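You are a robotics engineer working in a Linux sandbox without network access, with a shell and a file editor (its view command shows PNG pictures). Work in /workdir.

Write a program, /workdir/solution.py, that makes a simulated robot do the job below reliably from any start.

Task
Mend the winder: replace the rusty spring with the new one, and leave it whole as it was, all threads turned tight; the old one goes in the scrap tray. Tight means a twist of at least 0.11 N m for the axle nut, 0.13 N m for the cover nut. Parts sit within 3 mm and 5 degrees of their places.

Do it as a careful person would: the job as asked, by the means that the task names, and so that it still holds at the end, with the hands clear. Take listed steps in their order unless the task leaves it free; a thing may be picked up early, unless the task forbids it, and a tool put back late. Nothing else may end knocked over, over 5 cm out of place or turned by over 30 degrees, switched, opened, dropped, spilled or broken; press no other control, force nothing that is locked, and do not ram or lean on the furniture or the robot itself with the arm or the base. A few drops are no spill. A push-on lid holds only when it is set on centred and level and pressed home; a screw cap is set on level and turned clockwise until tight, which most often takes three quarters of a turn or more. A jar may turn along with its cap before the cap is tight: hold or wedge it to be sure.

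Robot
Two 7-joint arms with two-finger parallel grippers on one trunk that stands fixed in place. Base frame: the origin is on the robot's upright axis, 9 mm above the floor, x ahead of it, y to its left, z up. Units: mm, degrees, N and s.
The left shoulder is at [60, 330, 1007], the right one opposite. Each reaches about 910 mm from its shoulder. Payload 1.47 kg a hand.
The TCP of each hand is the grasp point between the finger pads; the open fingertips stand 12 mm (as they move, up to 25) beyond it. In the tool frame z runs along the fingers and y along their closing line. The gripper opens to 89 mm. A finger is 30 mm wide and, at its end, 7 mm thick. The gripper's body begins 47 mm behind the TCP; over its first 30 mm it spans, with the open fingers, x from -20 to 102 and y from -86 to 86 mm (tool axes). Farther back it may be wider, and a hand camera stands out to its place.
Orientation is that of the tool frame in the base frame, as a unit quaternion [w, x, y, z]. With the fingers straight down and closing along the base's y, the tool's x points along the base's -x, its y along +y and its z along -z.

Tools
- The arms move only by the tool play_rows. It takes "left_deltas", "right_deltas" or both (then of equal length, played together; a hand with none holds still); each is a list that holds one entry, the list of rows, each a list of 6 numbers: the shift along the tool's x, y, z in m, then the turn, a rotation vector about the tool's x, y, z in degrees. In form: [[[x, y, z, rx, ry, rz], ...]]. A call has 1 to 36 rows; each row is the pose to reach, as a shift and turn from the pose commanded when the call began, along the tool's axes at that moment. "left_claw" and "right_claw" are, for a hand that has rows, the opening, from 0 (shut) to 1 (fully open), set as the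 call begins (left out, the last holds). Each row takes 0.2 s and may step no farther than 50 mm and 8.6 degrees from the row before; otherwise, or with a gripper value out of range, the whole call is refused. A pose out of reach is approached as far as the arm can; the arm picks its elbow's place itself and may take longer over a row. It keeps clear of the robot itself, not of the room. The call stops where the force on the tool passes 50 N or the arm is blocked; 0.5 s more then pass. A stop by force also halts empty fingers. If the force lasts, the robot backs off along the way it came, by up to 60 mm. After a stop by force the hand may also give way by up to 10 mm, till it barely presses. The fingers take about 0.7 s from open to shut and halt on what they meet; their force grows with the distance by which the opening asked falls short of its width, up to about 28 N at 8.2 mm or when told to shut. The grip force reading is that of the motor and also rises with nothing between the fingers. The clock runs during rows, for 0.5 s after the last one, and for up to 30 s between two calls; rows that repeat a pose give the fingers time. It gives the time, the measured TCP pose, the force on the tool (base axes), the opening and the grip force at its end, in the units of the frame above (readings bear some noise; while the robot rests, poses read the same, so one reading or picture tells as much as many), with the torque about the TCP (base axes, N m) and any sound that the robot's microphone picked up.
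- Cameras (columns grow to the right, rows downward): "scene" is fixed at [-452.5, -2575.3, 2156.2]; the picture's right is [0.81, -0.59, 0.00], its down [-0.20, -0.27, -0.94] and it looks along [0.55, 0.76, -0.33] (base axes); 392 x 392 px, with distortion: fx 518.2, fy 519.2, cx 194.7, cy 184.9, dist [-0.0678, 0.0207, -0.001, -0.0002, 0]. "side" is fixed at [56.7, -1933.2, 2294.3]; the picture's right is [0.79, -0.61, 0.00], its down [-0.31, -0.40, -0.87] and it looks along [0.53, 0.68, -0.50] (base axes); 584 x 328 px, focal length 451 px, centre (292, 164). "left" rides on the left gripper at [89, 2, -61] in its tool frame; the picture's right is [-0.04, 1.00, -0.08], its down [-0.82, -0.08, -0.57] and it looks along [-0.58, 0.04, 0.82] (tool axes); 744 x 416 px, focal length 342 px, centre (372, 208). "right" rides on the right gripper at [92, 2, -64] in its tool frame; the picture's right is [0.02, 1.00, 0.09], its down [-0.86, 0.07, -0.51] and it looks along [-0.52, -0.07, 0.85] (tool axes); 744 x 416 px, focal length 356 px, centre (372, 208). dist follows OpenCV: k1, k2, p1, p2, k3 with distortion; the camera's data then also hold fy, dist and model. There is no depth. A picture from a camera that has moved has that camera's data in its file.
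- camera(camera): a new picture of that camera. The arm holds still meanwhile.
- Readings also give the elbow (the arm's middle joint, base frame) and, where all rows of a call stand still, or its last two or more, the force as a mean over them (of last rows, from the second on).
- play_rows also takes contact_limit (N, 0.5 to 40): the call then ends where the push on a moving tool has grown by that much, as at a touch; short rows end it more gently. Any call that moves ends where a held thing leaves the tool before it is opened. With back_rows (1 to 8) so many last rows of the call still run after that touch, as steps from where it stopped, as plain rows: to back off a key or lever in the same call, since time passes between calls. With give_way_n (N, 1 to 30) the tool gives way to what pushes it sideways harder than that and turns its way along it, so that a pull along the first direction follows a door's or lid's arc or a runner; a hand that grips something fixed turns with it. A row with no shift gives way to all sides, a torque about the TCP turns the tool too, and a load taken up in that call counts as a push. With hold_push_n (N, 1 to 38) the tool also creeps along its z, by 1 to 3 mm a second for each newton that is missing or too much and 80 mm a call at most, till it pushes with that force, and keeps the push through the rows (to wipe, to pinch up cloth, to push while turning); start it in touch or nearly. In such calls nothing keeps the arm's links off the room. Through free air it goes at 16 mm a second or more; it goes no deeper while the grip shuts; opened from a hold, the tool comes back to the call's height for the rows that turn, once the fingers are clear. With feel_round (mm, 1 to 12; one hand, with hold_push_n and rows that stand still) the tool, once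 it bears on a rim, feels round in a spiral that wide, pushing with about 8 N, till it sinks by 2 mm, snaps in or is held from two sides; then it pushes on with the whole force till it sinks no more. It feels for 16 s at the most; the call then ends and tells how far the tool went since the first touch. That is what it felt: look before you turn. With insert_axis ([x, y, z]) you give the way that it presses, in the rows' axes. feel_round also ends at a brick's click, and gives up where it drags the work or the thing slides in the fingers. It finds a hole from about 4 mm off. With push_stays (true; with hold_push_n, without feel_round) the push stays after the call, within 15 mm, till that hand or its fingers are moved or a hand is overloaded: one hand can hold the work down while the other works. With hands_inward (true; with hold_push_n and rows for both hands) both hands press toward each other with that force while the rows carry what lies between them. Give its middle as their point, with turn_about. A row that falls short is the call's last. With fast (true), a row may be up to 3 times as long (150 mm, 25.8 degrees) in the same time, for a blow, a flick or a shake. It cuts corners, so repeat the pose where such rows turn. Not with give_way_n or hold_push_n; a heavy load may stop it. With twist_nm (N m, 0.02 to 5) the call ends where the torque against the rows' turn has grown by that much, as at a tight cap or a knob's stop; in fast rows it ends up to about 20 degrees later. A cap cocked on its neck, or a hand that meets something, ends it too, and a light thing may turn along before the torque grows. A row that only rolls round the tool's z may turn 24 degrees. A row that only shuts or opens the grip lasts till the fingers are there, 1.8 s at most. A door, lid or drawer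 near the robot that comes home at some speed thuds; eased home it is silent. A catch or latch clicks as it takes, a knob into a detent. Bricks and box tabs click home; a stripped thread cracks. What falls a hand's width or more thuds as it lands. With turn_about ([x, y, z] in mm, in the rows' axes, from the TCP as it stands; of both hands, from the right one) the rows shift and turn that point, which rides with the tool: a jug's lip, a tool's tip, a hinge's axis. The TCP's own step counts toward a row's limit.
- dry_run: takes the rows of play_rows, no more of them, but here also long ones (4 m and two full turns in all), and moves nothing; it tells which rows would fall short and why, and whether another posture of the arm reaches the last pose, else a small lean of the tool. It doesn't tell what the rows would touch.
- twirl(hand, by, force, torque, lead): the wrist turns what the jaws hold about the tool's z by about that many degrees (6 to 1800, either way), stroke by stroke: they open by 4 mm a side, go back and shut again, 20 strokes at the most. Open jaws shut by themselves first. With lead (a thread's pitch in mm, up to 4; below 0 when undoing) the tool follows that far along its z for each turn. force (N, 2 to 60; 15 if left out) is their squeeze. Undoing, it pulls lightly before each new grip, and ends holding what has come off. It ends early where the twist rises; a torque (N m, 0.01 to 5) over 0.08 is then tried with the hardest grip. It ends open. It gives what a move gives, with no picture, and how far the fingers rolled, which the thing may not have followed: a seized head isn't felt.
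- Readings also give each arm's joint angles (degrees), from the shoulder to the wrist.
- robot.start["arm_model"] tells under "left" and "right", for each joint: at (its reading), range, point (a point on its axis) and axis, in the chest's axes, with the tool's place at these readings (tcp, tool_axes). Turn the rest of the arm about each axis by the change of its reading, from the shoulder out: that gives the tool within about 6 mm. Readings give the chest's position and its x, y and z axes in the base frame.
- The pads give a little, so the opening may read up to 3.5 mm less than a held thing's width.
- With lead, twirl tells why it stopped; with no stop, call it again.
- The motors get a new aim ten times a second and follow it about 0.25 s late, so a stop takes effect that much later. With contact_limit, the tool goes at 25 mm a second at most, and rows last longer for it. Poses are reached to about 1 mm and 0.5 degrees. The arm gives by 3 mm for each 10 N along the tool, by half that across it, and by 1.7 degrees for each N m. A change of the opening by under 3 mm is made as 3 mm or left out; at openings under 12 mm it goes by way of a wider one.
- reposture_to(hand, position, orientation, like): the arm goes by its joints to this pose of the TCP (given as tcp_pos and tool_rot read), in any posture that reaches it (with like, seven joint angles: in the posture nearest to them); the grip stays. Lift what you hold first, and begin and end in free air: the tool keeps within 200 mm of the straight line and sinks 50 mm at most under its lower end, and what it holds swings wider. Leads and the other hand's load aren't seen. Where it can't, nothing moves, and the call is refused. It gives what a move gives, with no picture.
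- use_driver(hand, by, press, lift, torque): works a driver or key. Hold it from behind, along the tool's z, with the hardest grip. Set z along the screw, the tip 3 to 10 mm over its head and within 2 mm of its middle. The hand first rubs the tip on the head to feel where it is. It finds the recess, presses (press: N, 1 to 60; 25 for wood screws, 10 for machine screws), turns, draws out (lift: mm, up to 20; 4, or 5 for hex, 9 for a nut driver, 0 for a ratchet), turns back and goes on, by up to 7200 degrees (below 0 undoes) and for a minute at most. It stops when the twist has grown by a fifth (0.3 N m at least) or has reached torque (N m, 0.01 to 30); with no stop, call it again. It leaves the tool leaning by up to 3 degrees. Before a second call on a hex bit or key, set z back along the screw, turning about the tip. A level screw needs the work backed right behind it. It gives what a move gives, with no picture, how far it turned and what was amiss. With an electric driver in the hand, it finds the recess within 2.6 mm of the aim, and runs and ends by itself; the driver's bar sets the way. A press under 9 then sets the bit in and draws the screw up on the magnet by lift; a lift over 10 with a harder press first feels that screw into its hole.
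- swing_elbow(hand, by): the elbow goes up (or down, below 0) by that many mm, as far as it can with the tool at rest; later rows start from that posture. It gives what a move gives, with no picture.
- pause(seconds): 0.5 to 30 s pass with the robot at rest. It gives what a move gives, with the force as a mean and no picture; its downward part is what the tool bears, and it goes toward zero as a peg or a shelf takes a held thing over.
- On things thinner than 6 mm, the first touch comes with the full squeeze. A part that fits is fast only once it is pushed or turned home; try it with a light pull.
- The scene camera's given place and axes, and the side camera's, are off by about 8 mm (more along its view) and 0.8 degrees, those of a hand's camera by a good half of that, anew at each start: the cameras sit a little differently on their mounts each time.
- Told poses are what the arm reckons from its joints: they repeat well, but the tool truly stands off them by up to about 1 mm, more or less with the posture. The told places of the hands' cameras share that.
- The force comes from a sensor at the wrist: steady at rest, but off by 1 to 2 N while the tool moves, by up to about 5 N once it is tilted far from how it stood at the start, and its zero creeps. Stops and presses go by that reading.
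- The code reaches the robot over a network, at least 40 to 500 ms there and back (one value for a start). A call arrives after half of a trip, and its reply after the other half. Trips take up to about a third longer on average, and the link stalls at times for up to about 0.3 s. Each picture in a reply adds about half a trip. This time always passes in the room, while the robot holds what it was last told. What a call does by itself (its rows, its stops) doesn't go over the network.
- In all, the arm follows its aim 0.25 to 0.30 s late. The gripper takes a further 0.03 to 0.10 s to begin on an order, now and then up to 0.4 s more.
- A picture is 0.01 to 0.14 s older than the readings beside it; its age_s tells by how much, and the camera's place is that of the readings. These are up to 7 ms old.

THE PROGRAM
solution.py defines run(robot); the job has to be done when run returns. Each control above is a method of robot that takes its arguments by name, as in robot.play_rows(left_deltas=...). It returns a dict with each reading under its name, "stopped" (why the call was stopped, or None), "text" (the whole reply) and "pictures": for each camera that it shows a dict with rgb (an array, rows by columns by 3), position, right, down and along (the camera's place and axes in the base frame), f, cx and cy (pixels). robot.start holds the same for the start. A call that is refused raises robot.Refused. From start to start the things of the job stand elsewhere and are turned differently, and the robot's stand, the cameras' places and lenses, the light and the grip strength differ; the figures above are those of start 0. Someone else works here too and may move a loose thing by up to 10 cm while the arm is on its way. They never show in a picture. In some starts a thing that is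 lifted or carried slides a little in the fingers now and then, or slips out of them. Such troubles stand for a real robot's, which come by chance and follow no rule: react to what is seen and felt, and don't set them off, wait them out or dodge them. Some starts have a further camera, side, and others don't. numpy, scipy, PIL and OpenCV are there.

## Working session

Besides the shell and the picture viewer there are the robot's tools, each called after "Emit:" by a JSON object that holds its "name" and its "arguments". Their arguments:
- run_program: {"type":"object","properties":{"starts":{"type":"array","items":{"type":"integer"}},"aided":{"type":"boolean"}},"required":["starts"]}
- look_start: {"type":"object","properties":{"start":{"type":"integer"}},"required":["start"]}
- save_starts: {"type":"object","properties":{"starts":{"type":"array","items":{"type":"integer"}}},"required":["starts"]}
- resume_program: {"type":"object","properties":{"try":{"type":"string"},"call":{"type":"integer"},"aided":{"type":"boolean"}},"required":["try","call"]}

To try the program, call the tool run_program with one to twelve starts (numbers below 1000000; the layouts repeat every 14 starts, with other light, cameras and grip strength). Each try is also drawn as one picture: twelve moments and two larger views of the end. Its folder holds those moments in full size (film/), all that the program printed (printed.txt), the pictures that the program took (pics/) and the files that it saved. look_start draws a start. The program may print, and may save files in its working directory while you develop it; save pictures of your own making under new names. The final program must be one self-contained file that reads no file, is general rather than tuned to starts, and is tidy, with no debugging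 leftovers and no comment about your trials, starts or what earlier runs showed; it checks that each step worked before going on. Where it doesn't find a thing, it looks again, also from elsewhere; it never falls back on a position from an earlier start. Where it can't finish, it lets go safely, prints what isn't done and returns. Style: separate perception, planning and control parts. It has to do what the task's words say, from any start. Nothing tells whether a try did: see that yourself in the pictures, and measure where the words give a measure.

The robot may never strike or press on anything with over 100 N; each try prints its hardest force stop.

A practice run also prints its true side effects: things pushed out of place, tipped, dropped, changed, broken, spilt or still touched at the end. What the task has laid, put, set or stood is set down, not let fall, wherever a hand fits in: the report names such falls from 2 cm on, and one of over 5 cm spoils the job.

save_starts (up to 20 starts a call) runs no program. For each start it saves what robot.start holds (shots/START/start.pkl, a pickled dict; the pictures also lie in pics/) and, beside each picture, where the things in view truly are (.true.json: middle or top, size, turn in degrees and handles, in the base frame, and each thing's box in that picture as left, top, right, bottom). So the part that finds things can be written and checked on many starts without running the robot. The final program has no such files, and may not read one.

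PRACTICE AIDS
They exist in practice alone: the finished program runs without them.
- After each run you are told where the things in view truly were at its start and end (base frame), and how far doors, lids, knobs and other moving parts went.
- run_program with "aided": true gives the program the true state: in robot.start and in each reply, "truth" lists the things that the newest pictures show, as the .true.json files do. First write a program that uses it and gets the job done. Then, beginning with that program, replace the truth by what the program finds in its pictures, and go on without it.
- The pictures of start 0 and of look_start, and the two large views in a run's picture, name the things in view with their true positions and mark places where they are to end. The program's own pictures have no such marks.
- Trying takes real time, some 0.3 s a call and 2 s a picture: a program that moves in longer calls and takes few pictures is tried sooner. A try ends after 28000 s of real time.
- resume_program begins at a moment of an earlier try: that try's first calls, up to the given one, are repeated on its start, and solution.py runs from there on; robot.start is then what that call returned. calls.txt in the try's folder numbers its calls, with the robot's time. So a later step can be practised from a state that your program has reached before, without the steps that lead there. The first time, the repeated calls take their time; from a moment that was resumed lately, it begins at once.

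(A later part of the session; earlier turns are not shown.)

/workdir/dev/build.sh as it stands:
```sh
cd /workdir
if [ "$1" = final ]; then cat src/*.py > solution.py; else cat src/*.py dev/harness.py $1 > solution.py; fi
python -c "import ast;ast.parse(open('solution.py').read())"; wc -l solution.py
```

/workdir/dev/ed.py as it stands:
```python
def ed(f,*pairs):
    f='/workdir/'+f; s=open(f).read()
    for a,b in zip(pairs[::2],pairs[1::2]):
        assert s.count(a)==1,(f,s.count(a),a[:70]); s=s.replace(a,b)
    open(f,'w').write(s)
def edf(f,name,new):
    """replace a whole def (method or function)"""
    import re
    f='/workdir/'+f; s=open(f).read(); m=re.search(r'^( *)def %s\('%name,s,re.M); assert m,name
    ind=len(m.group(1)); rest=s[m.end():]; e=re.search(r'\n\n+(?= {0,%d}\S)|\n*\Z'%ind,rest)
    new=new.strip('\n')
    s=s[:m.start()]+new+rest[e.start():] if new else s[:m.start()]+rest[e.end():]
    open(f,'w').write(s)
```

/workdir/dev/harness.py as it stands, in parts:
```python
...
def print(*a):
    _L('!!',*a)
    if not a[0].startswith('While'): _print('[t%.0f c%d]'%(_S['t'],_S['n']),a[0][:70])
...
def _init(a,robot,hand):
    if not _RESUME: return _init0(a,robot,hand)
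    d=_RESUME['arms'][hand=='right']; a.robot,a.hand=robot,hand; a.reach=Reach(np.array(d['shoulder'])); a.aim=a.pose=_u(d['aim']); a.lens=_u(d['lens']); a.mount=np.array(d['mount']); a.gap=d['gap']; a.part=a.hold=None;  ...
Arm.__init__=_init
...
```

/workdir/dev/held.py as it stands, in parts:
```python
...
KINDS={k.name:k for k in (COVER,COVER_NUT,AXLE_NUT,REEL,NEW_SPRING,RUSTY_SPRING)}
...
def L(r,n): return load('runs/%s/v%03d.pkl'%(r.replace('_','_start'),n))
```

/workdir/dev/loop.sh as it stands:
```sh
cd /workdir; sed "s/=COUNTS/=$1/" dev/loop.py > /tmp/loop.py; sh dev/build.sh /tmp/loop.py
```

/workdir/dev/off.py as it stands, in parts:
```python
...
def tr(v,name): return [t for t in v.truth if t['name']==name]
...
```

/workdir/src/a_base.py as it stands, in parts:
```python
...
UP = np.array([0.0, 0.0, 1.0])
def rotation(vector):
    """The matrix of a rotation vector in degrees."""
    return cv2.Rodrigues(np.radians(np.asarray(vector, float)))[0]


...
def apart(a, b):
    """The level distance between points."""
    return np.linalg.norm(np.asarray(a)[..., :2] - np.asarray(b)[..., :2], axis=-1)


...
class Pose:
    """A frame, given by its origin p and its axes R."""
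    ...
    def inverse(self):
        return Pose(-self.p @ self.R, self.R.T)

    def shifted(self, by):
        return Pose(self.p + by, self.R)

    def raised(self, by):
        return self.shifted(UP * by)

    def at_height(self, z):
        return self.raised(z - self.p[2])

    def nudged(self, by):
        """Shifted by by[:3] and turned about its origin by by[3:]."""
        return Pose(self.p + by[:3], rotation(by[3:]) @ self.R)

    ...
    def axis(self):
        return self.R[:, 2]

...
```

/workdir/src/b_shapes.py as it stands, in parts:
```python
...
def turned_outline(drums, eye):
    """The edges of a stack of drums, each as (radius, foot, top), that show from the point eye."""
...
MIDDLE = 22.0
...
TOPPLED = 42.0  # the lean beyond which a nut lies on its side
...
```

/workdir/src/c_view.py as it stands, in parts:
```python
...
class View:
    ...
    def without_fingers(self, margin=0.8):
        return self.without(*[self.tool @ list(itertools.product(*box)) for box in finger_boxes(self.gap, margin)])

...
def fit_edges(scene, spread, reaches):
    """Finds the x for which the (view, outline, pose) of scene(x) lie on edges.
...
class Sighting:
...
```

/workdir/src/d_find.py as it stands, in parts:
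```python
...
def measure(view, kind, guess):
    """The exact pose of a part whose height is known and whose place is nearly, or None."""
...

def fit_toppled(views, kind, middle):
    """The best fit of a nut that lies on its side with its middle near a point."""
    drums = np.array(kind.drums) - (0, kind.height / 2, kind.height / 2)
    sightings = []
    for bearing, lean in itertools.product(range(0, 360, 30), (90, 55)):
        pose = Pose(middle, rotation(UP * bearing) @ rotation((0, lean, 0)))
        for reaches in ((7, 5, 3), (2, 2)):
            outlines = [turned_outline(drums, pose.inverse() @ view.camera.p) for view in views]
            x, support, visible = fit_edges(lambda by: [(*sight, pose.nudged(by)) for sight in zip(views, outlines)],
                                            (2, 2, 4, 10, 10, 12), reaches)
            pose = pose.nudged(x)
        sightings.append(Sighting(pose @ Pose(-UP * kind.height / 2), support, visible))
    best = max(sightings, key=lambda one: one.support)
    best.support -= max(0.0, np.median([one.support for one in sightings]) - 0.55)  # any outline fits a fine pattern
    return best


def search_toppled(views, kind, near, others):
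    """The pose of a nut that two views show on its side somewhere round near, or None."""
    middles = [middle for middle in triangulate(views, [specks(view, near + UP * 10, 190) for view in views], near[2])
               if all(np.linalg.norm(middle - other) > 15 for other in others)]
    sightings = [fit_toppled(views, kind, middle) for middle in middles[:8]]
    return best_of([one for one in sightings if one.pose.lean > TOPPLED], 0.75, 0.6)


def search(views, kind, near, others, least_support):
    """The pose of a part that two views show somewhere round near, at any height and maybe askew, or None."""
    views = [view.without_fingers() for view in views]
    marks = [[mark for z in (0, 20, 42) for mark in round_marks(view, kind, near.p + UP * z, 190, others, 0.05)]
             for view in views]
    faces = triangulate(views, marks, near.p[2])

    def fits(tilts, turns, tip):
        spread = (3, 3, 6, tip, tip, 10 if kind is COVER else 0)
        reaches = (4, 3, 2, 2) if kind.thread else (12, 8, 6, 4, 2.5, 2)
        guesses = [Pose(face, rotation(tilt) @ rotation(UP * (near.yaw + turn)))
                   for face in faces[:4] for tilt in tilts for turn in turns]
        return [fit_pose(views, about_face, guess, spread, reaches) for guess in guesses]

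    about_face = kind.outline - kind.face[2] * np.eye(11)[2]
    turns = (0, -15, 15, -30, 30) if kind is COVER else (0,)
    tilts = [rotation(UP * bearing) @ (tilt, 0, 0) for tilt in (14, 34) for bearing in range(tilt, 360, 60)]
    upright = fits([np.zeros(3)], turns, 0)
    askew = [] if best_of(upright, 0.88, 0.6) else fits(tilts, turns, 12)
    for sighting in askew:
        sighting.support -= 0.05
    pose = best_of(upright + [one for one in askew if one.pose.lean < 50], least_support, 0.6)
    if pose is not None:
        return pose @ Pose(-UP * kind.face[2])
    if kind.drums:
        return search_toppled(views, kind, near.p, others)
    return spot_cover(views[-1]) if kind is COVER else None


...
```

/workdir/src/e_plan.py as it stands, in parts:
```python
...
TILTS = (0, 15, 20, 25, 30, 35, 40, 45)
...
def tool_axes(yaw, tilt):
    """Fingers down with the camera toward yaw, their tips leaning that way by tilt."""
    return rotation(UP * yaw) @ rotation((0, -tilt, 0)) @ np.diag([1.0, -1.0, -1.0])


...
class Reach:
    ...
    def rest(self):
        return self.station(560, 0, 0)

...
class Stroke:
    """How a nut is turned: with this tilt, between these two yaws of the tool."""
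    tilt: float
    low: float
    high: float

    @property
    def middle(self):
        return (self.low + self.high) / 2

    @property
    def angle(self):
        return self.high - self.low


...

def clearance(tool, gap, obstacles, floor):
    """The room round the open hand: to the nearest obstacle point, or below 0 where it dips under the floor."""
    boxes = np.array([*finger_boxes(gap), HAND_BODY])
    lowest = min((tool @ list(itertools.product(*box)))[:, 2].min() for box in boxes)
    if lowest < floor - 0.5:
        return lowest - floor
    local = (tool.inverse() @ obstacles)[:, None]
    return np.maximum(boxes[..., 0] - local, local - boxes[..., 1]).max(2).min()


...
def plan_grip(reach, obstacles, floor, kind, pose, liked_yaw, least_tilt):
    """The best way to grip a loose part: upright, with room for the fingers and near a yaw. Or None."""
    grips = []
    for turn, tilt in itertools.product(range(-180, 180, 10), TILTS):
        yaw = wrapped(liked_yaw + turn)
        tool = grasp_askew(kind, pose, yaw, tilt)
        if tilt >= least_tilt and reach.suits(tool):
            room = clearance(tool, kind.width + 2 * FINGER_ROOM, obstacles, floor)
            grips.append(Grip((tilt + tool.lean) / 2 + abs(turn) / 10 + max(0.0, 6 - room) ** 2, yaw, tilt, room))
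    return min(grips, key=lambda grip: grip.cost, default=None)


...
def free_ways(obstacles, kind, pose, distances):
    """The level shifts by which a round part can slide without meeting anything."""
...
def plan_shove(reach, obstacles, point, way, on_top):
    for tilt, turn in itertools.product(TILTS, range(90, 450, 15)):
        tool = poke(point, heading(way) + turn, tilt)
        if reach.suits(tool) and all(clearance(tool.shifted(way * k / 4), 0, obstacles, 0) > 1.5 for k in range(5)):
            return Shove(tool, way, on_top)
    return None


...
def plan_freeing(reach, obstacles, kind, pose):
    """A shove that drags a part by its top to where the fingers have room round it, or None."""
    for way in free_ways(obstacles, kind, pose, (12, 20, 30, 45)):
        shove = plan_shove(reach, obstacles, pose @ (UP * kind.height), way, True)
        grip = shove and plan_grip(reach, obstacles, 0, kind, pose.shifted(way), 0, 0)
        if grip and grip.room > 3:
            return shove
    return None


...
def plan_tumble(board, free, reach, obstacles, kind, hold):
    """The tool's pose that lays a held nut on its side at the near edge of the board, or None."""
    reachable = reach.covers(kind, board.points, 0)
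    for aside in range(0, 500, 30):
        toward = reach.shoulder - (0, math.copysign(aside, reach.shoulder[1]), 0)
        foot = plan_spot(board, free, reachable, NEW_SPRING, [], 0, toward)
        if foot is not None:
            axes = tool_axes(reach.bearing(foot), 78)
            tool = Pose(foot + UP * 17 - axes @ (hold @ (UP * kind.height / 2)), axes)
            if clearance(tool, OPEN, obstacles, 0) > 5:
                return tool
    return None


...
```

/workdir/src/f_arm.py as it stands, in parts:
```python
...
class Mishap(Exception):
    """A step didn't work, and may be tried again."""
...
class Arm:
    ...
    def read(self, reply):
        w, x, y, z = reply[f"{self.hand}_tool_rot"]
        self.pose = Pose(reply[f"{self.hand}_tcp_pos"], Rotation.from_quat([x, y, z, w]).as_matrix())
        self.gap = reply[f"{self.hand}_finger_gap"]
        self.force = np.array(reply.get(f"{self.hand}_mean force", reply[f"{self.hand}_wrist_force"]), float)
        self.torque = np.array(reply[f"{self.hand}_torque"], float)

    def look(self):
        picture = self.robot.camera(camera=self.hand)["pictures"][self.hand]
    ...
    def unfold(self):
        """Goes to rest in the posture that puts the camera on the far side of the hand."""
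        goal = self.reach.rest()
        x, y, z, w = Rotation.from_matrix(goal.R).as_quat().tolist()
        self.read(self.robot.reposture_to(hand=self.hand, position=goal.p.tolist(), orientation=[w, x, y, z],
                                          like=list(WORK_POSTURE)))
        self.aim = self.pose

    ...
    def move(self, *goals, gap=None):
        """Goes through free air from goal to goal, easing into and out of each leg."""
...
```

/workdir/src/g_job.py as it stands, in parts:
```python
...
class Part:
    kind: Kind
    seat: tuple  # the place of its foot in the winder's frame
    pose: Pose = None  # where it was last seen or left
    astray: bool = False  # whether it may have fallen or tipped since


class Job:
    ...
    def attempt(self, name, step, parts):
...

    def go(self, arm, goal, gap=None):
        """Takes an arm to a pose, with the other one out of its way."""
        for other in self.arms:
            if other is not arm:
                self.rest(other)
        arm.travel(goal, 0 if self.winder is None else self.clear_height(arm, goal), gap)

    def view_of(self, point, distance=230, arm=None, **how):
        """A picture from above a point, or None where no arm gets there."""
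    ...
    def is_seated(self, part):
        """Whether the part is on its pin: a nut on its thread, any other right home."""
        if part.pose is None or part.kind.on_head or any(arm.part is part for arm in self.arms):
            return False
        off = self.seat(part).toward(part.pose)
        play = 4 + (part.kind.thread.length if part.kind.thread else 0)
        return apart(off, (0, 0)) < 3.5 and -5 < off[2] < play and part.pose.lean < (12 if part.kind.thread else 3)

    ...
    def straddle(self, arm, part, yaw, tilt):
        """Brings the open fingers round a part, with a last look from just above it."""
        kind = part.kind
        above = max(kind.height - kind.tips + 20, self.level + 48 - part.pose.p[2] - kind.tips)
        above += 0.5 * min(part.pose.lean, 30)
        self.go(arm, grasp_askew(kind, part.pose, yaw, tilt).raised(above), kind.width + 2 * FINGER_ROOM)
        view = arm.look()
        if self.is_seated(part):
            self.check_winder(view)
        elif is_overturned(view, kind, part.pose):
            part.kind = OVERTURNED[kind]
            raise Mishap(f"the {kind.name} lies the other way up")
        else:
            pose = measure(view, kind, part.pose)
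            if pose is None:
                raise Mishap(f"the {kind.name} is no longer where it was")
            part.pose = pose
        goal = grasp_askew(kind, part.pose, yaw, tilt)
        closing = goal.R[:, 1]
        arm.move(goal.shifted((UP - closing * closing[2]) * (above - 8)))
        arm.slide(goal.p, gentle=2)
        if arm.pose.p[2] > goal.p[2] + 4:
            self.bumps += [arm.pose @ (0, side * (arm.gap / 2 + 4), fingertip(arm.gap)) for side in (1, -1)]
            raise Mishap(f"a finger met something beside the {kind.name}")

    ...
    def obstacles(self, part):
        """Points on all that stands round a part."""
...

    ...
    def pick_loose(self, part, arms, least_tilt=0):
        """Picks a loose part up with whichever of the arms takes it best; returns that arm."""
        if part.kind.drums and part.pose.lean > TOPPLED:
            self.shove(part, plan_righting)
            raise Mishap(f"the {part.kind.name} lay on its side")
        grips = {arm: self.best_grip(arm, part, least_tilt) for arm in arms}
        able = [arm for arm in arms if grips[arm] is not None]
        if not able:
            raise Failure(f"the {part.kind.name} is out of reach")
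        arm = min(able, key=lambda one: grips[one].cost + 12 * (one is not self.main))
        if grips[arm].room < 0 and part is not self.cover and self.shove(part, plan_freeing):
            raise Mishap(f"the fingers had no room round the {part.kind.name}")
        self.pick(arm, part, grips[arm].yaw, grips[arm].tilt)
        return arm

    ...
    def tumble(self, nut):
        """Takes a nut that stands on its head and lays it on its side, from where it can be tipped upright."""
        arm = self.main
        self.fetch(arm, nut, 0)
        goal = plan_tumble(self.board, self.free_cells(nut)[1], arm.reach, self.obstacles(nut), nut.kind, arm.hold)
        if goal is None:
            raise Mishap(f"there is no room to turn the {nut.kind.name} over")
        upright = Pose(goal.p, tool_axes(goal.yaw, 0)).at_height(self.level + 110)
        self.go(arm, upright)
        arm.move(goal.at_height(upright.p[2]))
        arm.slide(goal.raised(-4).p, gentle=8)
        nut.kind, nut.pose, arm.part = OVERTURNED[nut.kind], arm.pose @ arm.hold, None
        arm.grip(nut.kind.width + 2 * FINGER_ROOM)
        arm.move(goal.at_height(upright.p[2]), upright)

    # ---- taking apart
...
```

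View /tmp/m.png

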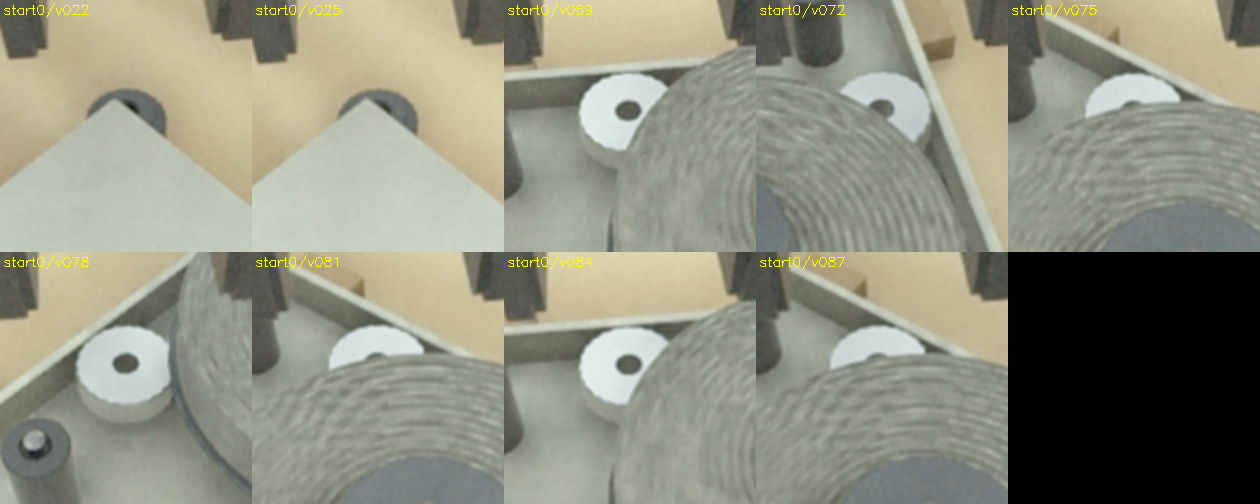

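```bash
cd /workdir && cat > /tmp/e.py <<'E'
exec(open('/workdir/dev/ed.py').read())
ed('src/d_find.py','''    """The best fit of a nut that lies on its side with its middle near a point."""
    drums = np.array(kind.drums) - (0, kind.height / 2, kind.height / 2)
''','''    """The best fit of a nut that lies on its side with the middle of its knob near a point."""
    half = np.mean(kind.drums[-1][1:])
    drums = np.array(kind.drums) - (0, half, half)
''','Pose(-UP * kind.height / 2), support','Pose(-UP * half), support',
'def search_toppled(views, kind, near, others):','def search_toppled(views, kind, near, others, least_support):',
'for middle in middles[:8]]','for middle in middles[:12]]',
'> TOPPLED], 0.75, 0.6)','> TOPPLED], max(least_support, 0.66), 0.6)',
'search_toppled(views, kind, near.p, others)','search_toppled(views, kind, near.p, others, least_support)')
ed('src/e_plan.py','for aside in range(0, 500, 30):','for aside in sorted(range(0, 500, 30), key=lambda aside: abs(aside - 350)):',
'''    for way in free_ways(obstacles, kind, pose, (12, 20, 30, 45)):
        shove = plan_shove(reach, obstacles, pose @ (UP * kind.height), way, True)
        grip = shove and plan_grip(reach, obstacles, 0, kind, pose.shifted(way), 0, 0)
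        if grip and grip.room > 3:
            return shove
''','''    ways = free_ways(obstacles, kind, pose, (15, 30, 45))
    for way in sorted(ways, key=lambda way: -min(kind.radius + 25, apart(obstacles, pose.p + way).min()))[:20]:
        shove = plan_shove(reach, obstacles, pose @ (UP * kind.height), way, True)
        grip = shove and plan_grip(reach, obstacles, 0, kind, pose.shifted(way), 0, 0)
        if grip and grip.room > 3:
            return shove
''','''    for tilt, turn in itertools.product(TILTS, range(90, 450, 15)):
''','''    obstacles = nearby(obstacles, point)
    for tilt, turn in itertools.product(TILTS, range(90, 450, 15)):
''','''    grips = []
    for turn''','''    grips, obstacles = [], nearby(obstacles, pose.p)
    for turn''','''def clearance(''','''def nearby(obstacles, point):
    distances = apart(obstacles, point)
    return obstacles[distances < distances.min() + 130]


def clearance(''')
ed('src/f_arm.py','''_torque"], float)
''','''_torque"], float)
        self.twisted = abs(reply[f"{self.hand}_joint angles"][4]) > 95
''')
ed('src/g_job.py','''have fallen or tipped since
''','''have fallen or tipped since
    hidden_at: Pose = None  # where it could not be seen from close by
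''',
'''        else:
            pose = measure(view, kind, part.pose)
            if pose is None:
                raise Mishap(f"the {kind.name} is no longer where it was")
            part.pose = pose
''','''        else:
            pose = measure(view, kind, part.pose)
            if pose is None and (part.hidden_at is None or apart(part.hidden_at.p, part.pose.p) > 3):
                part.hidden_at = part.pose
                raise Mishap(f"the {kind.name} is not to be seen where it was")
            part.pose, part.hidden_at = pose or part.pose, None
''',
'''                self.rest(other)
''','''                self.rest(other)
        if arm.twisted and arm.part is None:
            self.untwist(arm)
''','''    def go(self''','''    def untwist(self, arm):
        arm.move(arm.aim.at_height(arm.reach.rest().p[2] - 60))
        arm.unfold()

    def go(self''',
'''        upright = Pose(goal.p, tool_axes(goal.yaw, 0)).at_height(self.level + 110)
        self.go(arm, upright)
        arm.move(goal.at_height(upright.p[2]))
''','''        self.go(arm, Pose(goal.p, tool_axes(goal.yaw, 0)).raised(95))
        arm.move(goal.raised(95))
''','''        arm.move(goal.at_height(upright.p[2]), upright)
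''','''        self.untwist(arm)

    def dig_out(self, nut):
        """Gets a nut out of the housing by taking the reel off for the while."""
        steps = [("take off the reel", self.remove, (self.reel,)), (f"take out the {nut.kind.name}", self.remove, (nut,))]
        if self.is_seated(self.new):
            steps.append(("fit the reel", self.install, (self.reel,)))
        for step in steps:
            self.attempt(*step)
''',
'''        if grips[arm].room < 0 and part is not self.cover and self.shove(part, plan_freeing):
            raise Mishap(f"the fingers had no room round the {part.kind.name}")
''','''        if grips[arm].room < 2 and part is not self.cover and self.shove(part, plan_freeing):
            raise Mishap(f"the fingers had no room round the {part.kind.name}")
        if grips[arm].room < 0 and self.is_beside_reel(part):
            self.dig_out(part)
            raise Mishap(f"the {part.kind.name} lay in the housing")
''',
'''    @property
    def closed(self)''','''    def is_beside_reel(self, part):
        x, y, z = self.winder.inverse() @ part.pose.p
        return self.is_seated(self.reel) and not self.closed and abs(x - MIDDLE) < 72 and abs(y) < 51 and z < 25

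    @property
    def closed(self)''')
ed('src/g_job.py','''        steps = [("take off the reel", self.remove, (self.reel,)), (f"take out the {nut.kind.name}", self.remove, (nut,))]
''','''        steps = [(f"take off the {part.kind.name}", self.remove, (part,)) for part in (self.reel, nut)]
''','if grips[arm].room < 0 and self.is_beside_reel(part):','if grips[arm].room < 0 and part.kind.thread and self.is_beside_reel(part):')
ed('dev/harness.py',"a.part=a.hold=None;","a.part=a.hold=None; a.twisted=False;")
E
python /tmp/e.py; sh dev/build.sh final; python dev/lint.py;  sh dev/loop.sh "[10,0,0,12,2,6,0]"; cat > /tmp/t.py <<'E'
exec(open('dev/held.py').read())
import time
for r,ns,k in (('018_4',range(25,28),'axle nut'),('021_6',range(37,42),'axle nut')):
    vs=[L(r,n).without_fingers() for n in ns]; kind=KINDS[k]
    t=sorted(tr(vs[0],k),key=lambda t:-t['tilt'])[0]; lev=vs[0].d['winder'][0][2]
    for V in zip(vs,vs[1:]):
        near=np.array([*t['centre'][:2],lev]); t0=time.time()
        p=search_toppled(V,kind,near,[],.6)
        print(r,'%.1fs'%(time.time()-t0),p and ((p@(0,0,5.5)-t['centre']).round().tolist(),p.axis.round(1).tolist()))
E
python /tmp/t.py
```

```text
1831 solution.py
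unused run
1981 solution.py
018_4 2.1s ([124.0, -61.0, -6.0], [0.0, 1.0, 0.0])
018_4 1.9s None
021_6 2.0s ([3.0, 2.0, -2.0], [-0.8, -0.6, -0.0])
021_6 1.8s ([-94.0, -179.0, -6.0], [-1.0, 0.3, -0.0])
021_6 1.6s ([-59.0, -181.0, -8.0], [0.9, 0.4, -0.1])
021_6 2.1s ([-94.0, -175.0, 2.0], [-0.8, 0.5, 0.0])
```

```bash
cd /workdir && python - <<'E'
exec(open('/workdir/dev/ed.py').read())
edf('src/d_find.py','fit_toppled','''
def fit_toppled(views, kind, middle):
    """The best fit of a nut that lies on its side with the middle of its knob near a point."""
    half = np.mean(kind.drums[-1][1:])
    drums = np.array(kind.drums) - (0, half, half)

    def fit(pose):
        for reaches in ((7, 5, 3), (2, 2)):
            outlines = [turned_outline(drums, pose.inverse() @ view.camera.p) for view in views]
            x, support, visible = fit_edges(lambda by: [(*sight, pose.nudged(by)) for sight in zip(views, outlines)],
                                            (2, 2, 4, 10, 10, 12), reaches)
            pose = pose.nudged(x)
        return Sighting(pose, support, visible)

    fits = sorted((fit(Pose(middle, rotation(UP * bearing) @ rotation((0, lean, 0))))
                   for bearing in range(0, 360, 30) for lean in (90, 55)), key=lambda one: -one.support)
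    fits += [fit(one.pose @ Pose(R=rotation((turn, 0, 0)))) for one in fits[:2] for turn in (0, 180)]
    best = max(fits, key=lambda one: one.support)
    chance = max(0.0, np.median([one.support for one in fits]) - 0.5)  # any outline fits a fine pattern
    return Sighting(best.pose @ Pose(-UP * half), best.support - chance, best.visible)
''')
ed('src/d_find.py','np.linalg.norm(middle - other) > 15','np.linalg.norm(middle - other) > 26')
E
python /tmp/t.py;  sh dev/loop.sh "[9,0,0,12,2,6,0]"
```

```text
018_4 2.5s ([125.0, -61.0, -5.0], [0.1, 1.0, 0.1])
018_4 2.2s None
021_6 2.4s ([0.0, 1.0, -4.0], [0.8, 0.6, 0.0])
021_6 2.0s ([0.0, 1.0, -3.0], [0.8, 0.6, -0.0])
021_6 1.8s ([-80.0, -170.0, -9.0], [-0.4, 0.9, -0.1])
021_6 2.4s ([0.0, 1.0, -2.0], [0.8, 0.6, 0.0])
1984 solution.py
```

Emit:
{"name": "run_program", "arguments": {"starts": [0,1,4,7,9,11], "aided": true}}

```text
start 0: the program ran to its end; ended at 1327 s after 654 calls; force stops 0; side effects: none; picture: runs/023_start0/film.png
truly, at the start (base frame, mm): new spring middle [815.0, -34.0, 742.0], turned -58.0 degrees; winder cover middle [734.0, 125.0, 773.0], turned -88.0 degrees; cover nut middle [691.0, 186.0, 781.0], turned -88.0 degrees; cover nut middle [776.0, 64.0, 781.0], turned 180.0 degrees; winder scrap top [733.0, -119.0, 740.0], turned 111.0 degrees; winder work board middle [694.0, 124.0, 733.0], turned -88.0 degrees; winder housing middle [734.0, 125.0, 761.0], turned -88.0 degrees; scrap tray middle [733.0, -119.0, 748.0], turned 111.0 degrees
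truly, at the end (base frame, mm): new spring middle [815.0, -34.0, 742.0], turned -58.0 degrees; strap reel middle [614.0, 249.0, 749.0], turned -107.0 degrees; winder cover middle [734.0, 302.0, 757.0], turned -88.0 degrees; cover nut middle [598.0, 44.0, 742.0], turned 160.0 degrees; winder scrap top [733.0, -119.0, 740.0], turned 111.0 degrees; scrap tray middle [733.0, -119.0, 748.0], turned 111.0 degrees; winder work board middle [694.0, 124.0, 733.0], turned -88.0 degrees; winder housing middle [734.0, 126.0, 761.0], turned -88.0 degrees
|cove 90 0 0 0 0 0 0 FAIL(v102) |axle 90 FAIL(v144) |reel 0 16 |rust 0 27 90 FAIL(v188)

start 1: the program ran to its end; ended at 1305 s after 823 calls; force stops 0; side effects: none; picture: runs/023_start1/film.png
truly, at the start (base frame, mm): new spring middle [654.0, -69.0, 758.0], turned -44.0 degrees; winder cover middle [730.0, 93.0, 789.0], turned -88.0 degrees; cover nut middle [687.0, 154.0, 797.0], turned -88.0 degrees; cover nut middle [773.0, 33.0, 797.0], turned -88.0 degrees; winder scrap top [719.0, -176.0, 756.0], turned -83.0 degrees; scrap tray middle [719.0, -176.0, 764.0], turned -83.0 degrees; winder work board middle [690.0, 92.0, 749.0], turned -88.0 degrees; winder housing middle [730.0, 93.0, 777.0], turned -88.0 degrees
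truly, at the end (base frame, mm): new spring middle [654.0, -69.0, 758.0], turned -44.0 degrees; strap reel middle [599.0, -3.0, 765.0], turned -89.0 degrees; guide roller middle [703.0, 42.0, 768.0], turned -88.0 degrees; guide roller middle [735.0, 43.0, 768.0], turned -88.0 degrees; winder cover middle [729.0, 272.0, 773.0], turned -88.0 degrees; axle nut middle [582.0, 208.0, 757.0], turned 35.0 degrees; cover nut middle [631.0, 205.0, 758.0], turned -69.0 degrees; cover nut middle [584.0, -74.0, 758.0], turned 23.0 degrees; rusty spring middle [625.0, 106.0, 758.0], turned -112.0 degrees; winder scrap top [719.0, -176.0, 756.0], turned -83.0 degrees; winder work board middle [691.0, 92.0, 749.0], turned -88.0 degrees; winder housing middle [731.0, 93.0, 777.0], turned -88.0 degrees; scrap tray middle [719.0, -176.0, 764.0], turned -83.0 degrees; shutter winder leaflet middle [1001.0, 84.0, 869.0], turned -84.0 degrees
|cove 0 0 0 0 0 0 180 0 0 |axle 180 0 0 0 0 0 180 0 180 0 0 0 |reel 16 14 |rust 22 21 12 18 0 0

start 4: the program ran to its end; ended at 1007 s after 582 calls; force stops 0; side effects: none; picture: runs/023_start4/film.png
truly, at the start (base frame, mm): new spring middle [821.0, -20.0, 747.0], turned -89.0 degrees; winder cover middle [720.0, 97.0, 779.0], turned -90.0 degrees; cover nut middle [679.0, 159.0, 786.0], turned -90.0 degrees; cover nut middle [761.0, 35.0, 788.0], turned -132.0 degrees; winder scrap top [692.0, -150.0, 745.0], turned -98.0 degrees; scrap tray middle [692.0, -150.0, 753.0], turned -98.0 degrees; winder work board middle [680.0, 97.0, 738.0], turned -90.0 degrees
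truly, at the end (base frame, mm): new spring middle [821.0, -20.0, 747.0], turned -89.0 degrees; strap reel middle [586.0, 98.0, 754.0], turned -94.0 degrees; guide roller middle [690.0, 47.0, 757.0], turned -90.0 degrees; guide roller middle [722.0, 47.0, 757.0], turned -91.0 degrees; winder cover middle [721.0, 273.0, 763.0], turned -90.0 degrees; axle nut middle [688.0, 71.0, 756.0], turned 9.0 degrees; cover nut middle [657.0, 89.0, 750.0], turned 73.0 degrees; cover nut middle [582.0, 26.0, 747.0], turned -47.0 degrees; rusty spring middle [640.0, -30.0, 747.0], turned -74.0 degrees; winder scrap top [692.0, -150.0, 745.0], turned -98.0 degrees; winder housing middle [720.0, 97.0, 766.0], turned -90.0 degrees; winder work board middle [681.0, 97.0, 738.0], turned -90.0 degrees; scrap tray middle [692.0, -150.0, 753.0], turned -98.0 degrees; shutter winder leaflet middle [968.0, 132.0, 859.0], turned -93.0 degrees
|cove 0 90 FAIL(v43) |axle 0 0 90 FAIL(v97) |reel 14 21 |rust 27 0 0 23 0 0

start 7: the program ran to its end; ended at 1438 s after 859 calls; force stops 0; side effects: none; picture: runs/023_start7/film.png
truly, at the start (base frame, mm): new spring middle [725.0, -86.0, 748.0], turned 164.0 degrees; winder cover middle [708.0, 66.0, 779.0], turned -83.0 degrees; cover nut middle [660.0, 122.0, 788.0], turned -34.0 degrees; cover nut middle [756.0, 9.0, 787.0], turned -83.0 degrees; winder scrap top [752.0, -179.0, 746.0], turned 12.0 degrees; scrap tray middle [752.0, -179.0, 754.0], turned 12.0 degrees; winder work board middle [669.0, 61.0, 739.0], turned -83.0 degrees; winder housing middle [708.0, 66.0, 767.0], turned -83.0 degrees
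truly, at the end (base frame, mm): new spring middle [725.0, -87.0, 748.0], turned 164.0 degrees; strap reel middle [588.0, 54.0, 755.0], turned -18.0 degrees; winder cover middle [735.0, 248.0, 763.0], turned -87.0 degrees; axle nut middle [605.0, -12.0, 747.0], turned 174.0 degrees; cover nut middle [670.0, 148.0, 751.0], turned 175.0 degrees; cover nut middle [604.0, -111.0, 748.0], turned 73.0 degrees; winder scrap top [752.0, -179.0, 746.0], turned 12.0 degrees; scrap tray middle [752.0, -179.0, 754.0], turned 12.0 degrees; winder work board middle [669.0, 61.0, 739.0], turned -83.0 degrees; winder housing middle [709.0, 66.0, 767.0], turned -83.0 degrees
|cove 90 0 180 90 FAIL(v57) |axle 0 180 0 0 0 0 0 180 0 0 0 0 |reel 14 0 |rust 23 22 20 22 64 FAIL(v186)

start 9: the program ran to its end; ended at 844 s after 461 calls; force stops 0; side effects: none; picture: runs/023_start9/film.png
truly, at the start (base frame, mm): new spring middle [624.0, 75.0, 752.0], turned -121.0 degrees; winder cover middle [745.0, 123.0, 784.0], turned -83.0 degrees; cover nut middle [697.0, 180.0, 792.0], turned 61.0 degrees; cover nut middle [793.0, 66.0, 791.0], turned 52.0 degrees; winder scrap top [744.0, -140.0, 750.0], turned 168.0 degrees; winder work board middle [705.0, 118.0, 743.0], turned -83.0 degrees; winder housing middle [745.0, 123.0, 771.0], turned -83.0 degrees
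truly, at the end (base frame, mm): new spring middle [624.0, 75.0, 752.0], turned -121.0 degrees; strap reel middle [747.0, 145.0, 783.0], turned -86.0 degrees; guide roller middle [725.0, 71.0, 765.0], turned -84.0 degrees; guide roller middle [757.0, 74.0, 767.0], turned -87.0 degrees; winder cover middle [746.0, 302.0, 767.0], turned -83.0 degrees; axle nut middle [746.0, 144.0, 804.0], turned -147.0 degrees; cover nut middle [680.0, 200.0, 752.0], turned 130.0 degrees; cover nut middle [623.0, -74.0, 752.0], turned -60.0 degrees; winder scrap top [744.0, -140.0, 750.0], turned 168.0 degrees; winder housing middle [750.0, 123.0, 778.0], turned -84.0 degrees; winder work board middle [706.0, 118.0, 743.0], turned -83.0 degrees; shutter winder leaflet middle [1028.0, 114.0, 864.0], turned -78.0 degrees; scrap tray middle [744.0, -140.0, 758.0], turned 168.0 degrees
|cove 0 0 0 FAIL(v44)
  ~~~~~^^^^^^^^^^^
  File "solution.py", line 1227, in attempt
    raise Failure(f"could not {name}")
<run_path>.Failure: could not take off axle nut

start 11: the program ran to its end; ended at 1488 s after 814 calls; force stops 0; side effects: none; picture: runs/023_start11/film.png
truly, at the start (base frame, mm): new spring middle [694.0, -20.0, 758.0], turned 87.0 degrees; winder cover middle [723.0, 113.0, 789.0], turned -88.0 degrees; cover nut middle [680.0, 173.0, 797.0], turned -88.0 degrees; cover nut middle [766.0, 53.0, 798.0], turned 100.0 degrees; winder scrap top [732.0, -128.0, 756.0], turned 104.0 degrees; scrap tray middle [732.0, -128.0, 764.0], turned 104.0 degrees; winder work board middle [683.0, 112.0, 749.0], turned -88.0 degrees; winder housing middle [723.0, 113.0, 777.0], turned -88.0 degrees
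truly, at the end (base frame, mm): new spring middle [695.0, -20.0, 758.0], turned 87.0 degrees; strap reel middle [599.0, 131.0, 765.0], turned -89.0 degrees; guide roller middle [696.0, 62.0, 768.0], turned -88.0 degrees; guide roller middle [727.0, 63.0, 768.0], turned -89.0 degrees; winder cover middle [724.0, 289.0, 773.0], turned -88.0 degrees; axle nut middle [694.0, 143.0, 761.0], turned -124.0 degrees; cover nut middle [649.0, 181.0, 758.0], turned -50.0 degrees; cover nut middle [639.0, -57.0, 758.0], turned 155.0 degrees; rusty spring middle [643.0, -22.0, 758.0], turned 58.0 degrees; winder scrap top [733.0, -129.0, 756.0], turned 104.0 degrees; winder work board middle [684.0, 111.0, 749.0], turned -88.0 degrees; winder housing middle [724.0, 113.0, 777.0], turned -88.0 degrees; scrap tray middle [733.0, -129.0, 764.0], turned 104.0 degrees; shutter winder leaflet middle [1027.0, 84.0, 870.0], turned -104.0 degrees
|cove 0 0 180 0 0 0 0 0 0 |axle 0 0 0 180 0 52 86 FAIL(v153) |reel 0 0 |rust 15 0 15 24 19 0
```

```bash
cd /workdir && ls && ls runs | tail -12 && wc -l src/*.py && cat dev/build.sh dev/fl.sh dev/loop.sh dev/slip.sh
```

```text
dev
pics
runs
shots
solution.py
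src
start0
view
022_start0
022_start1
022_start11
022_start21
022_start4
022_start9
023_start0
023_start1
023_start11
023_start4
023_start7
023_start9
  111 src/a_base.py
  156 src/b_shapes.py
  164 src/c_view.py
  334 src/d_find.py
  257 src/e_plan.py
  149 src/f_arm.py
  663 src/g_job.py
 1834 total
cd /workdir
if [ "$1" = final ]; then cat src/*.py > solution.py; else cat src/*.py dev/harness.py $1 > solution.py; fi
python -c "import ast;ast.parse(open('solution.py').read())"; wc -l solution.py
# condensed drop-loop log
grep -E "^##|FELL|!!|shove |= search|PIC.*straddle" runs/$(echo $1 | sed 's/_/_start/')/log.txt | grep -v "^[0-9]* t" | sed "s/  */ /g; s/While trying to [a-z ]*: //; s/('housing.*//; s/true \[[^]]*\]//; s/array//g; s/ cpu.*//; s/straddle.*/str/; s/ t [0-9.]*$//; s/\[ /[/g" | awk '{ if ($0 ~ /search.*None/) n++; else { if(n) printf "(none x%d) ", n; n=0; if ($0 ~ /^##/) printf "\n"; printf "%s ;", $0 } }' | cut -c1-${2:-420}
cd /workdir; sed "s/=COUNTS/=$1/" dev/loop.py > /tmp/loop.py; sh dev/build.sh /tmp/loop.py
# usage: slip.sh run_start step count seed ndrops prob
cd /workdir; sed "s/SEED/$4/;s/COUNT/$5/;s/PROB/$6/" dev/slip.py > /tmp/slip.py
if [ "$1" = all ]; then sh dev/build.sh /tmp/slip.py; else python dev/rs.py $1 $2 $3 /tmp/slip.py; fi
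```

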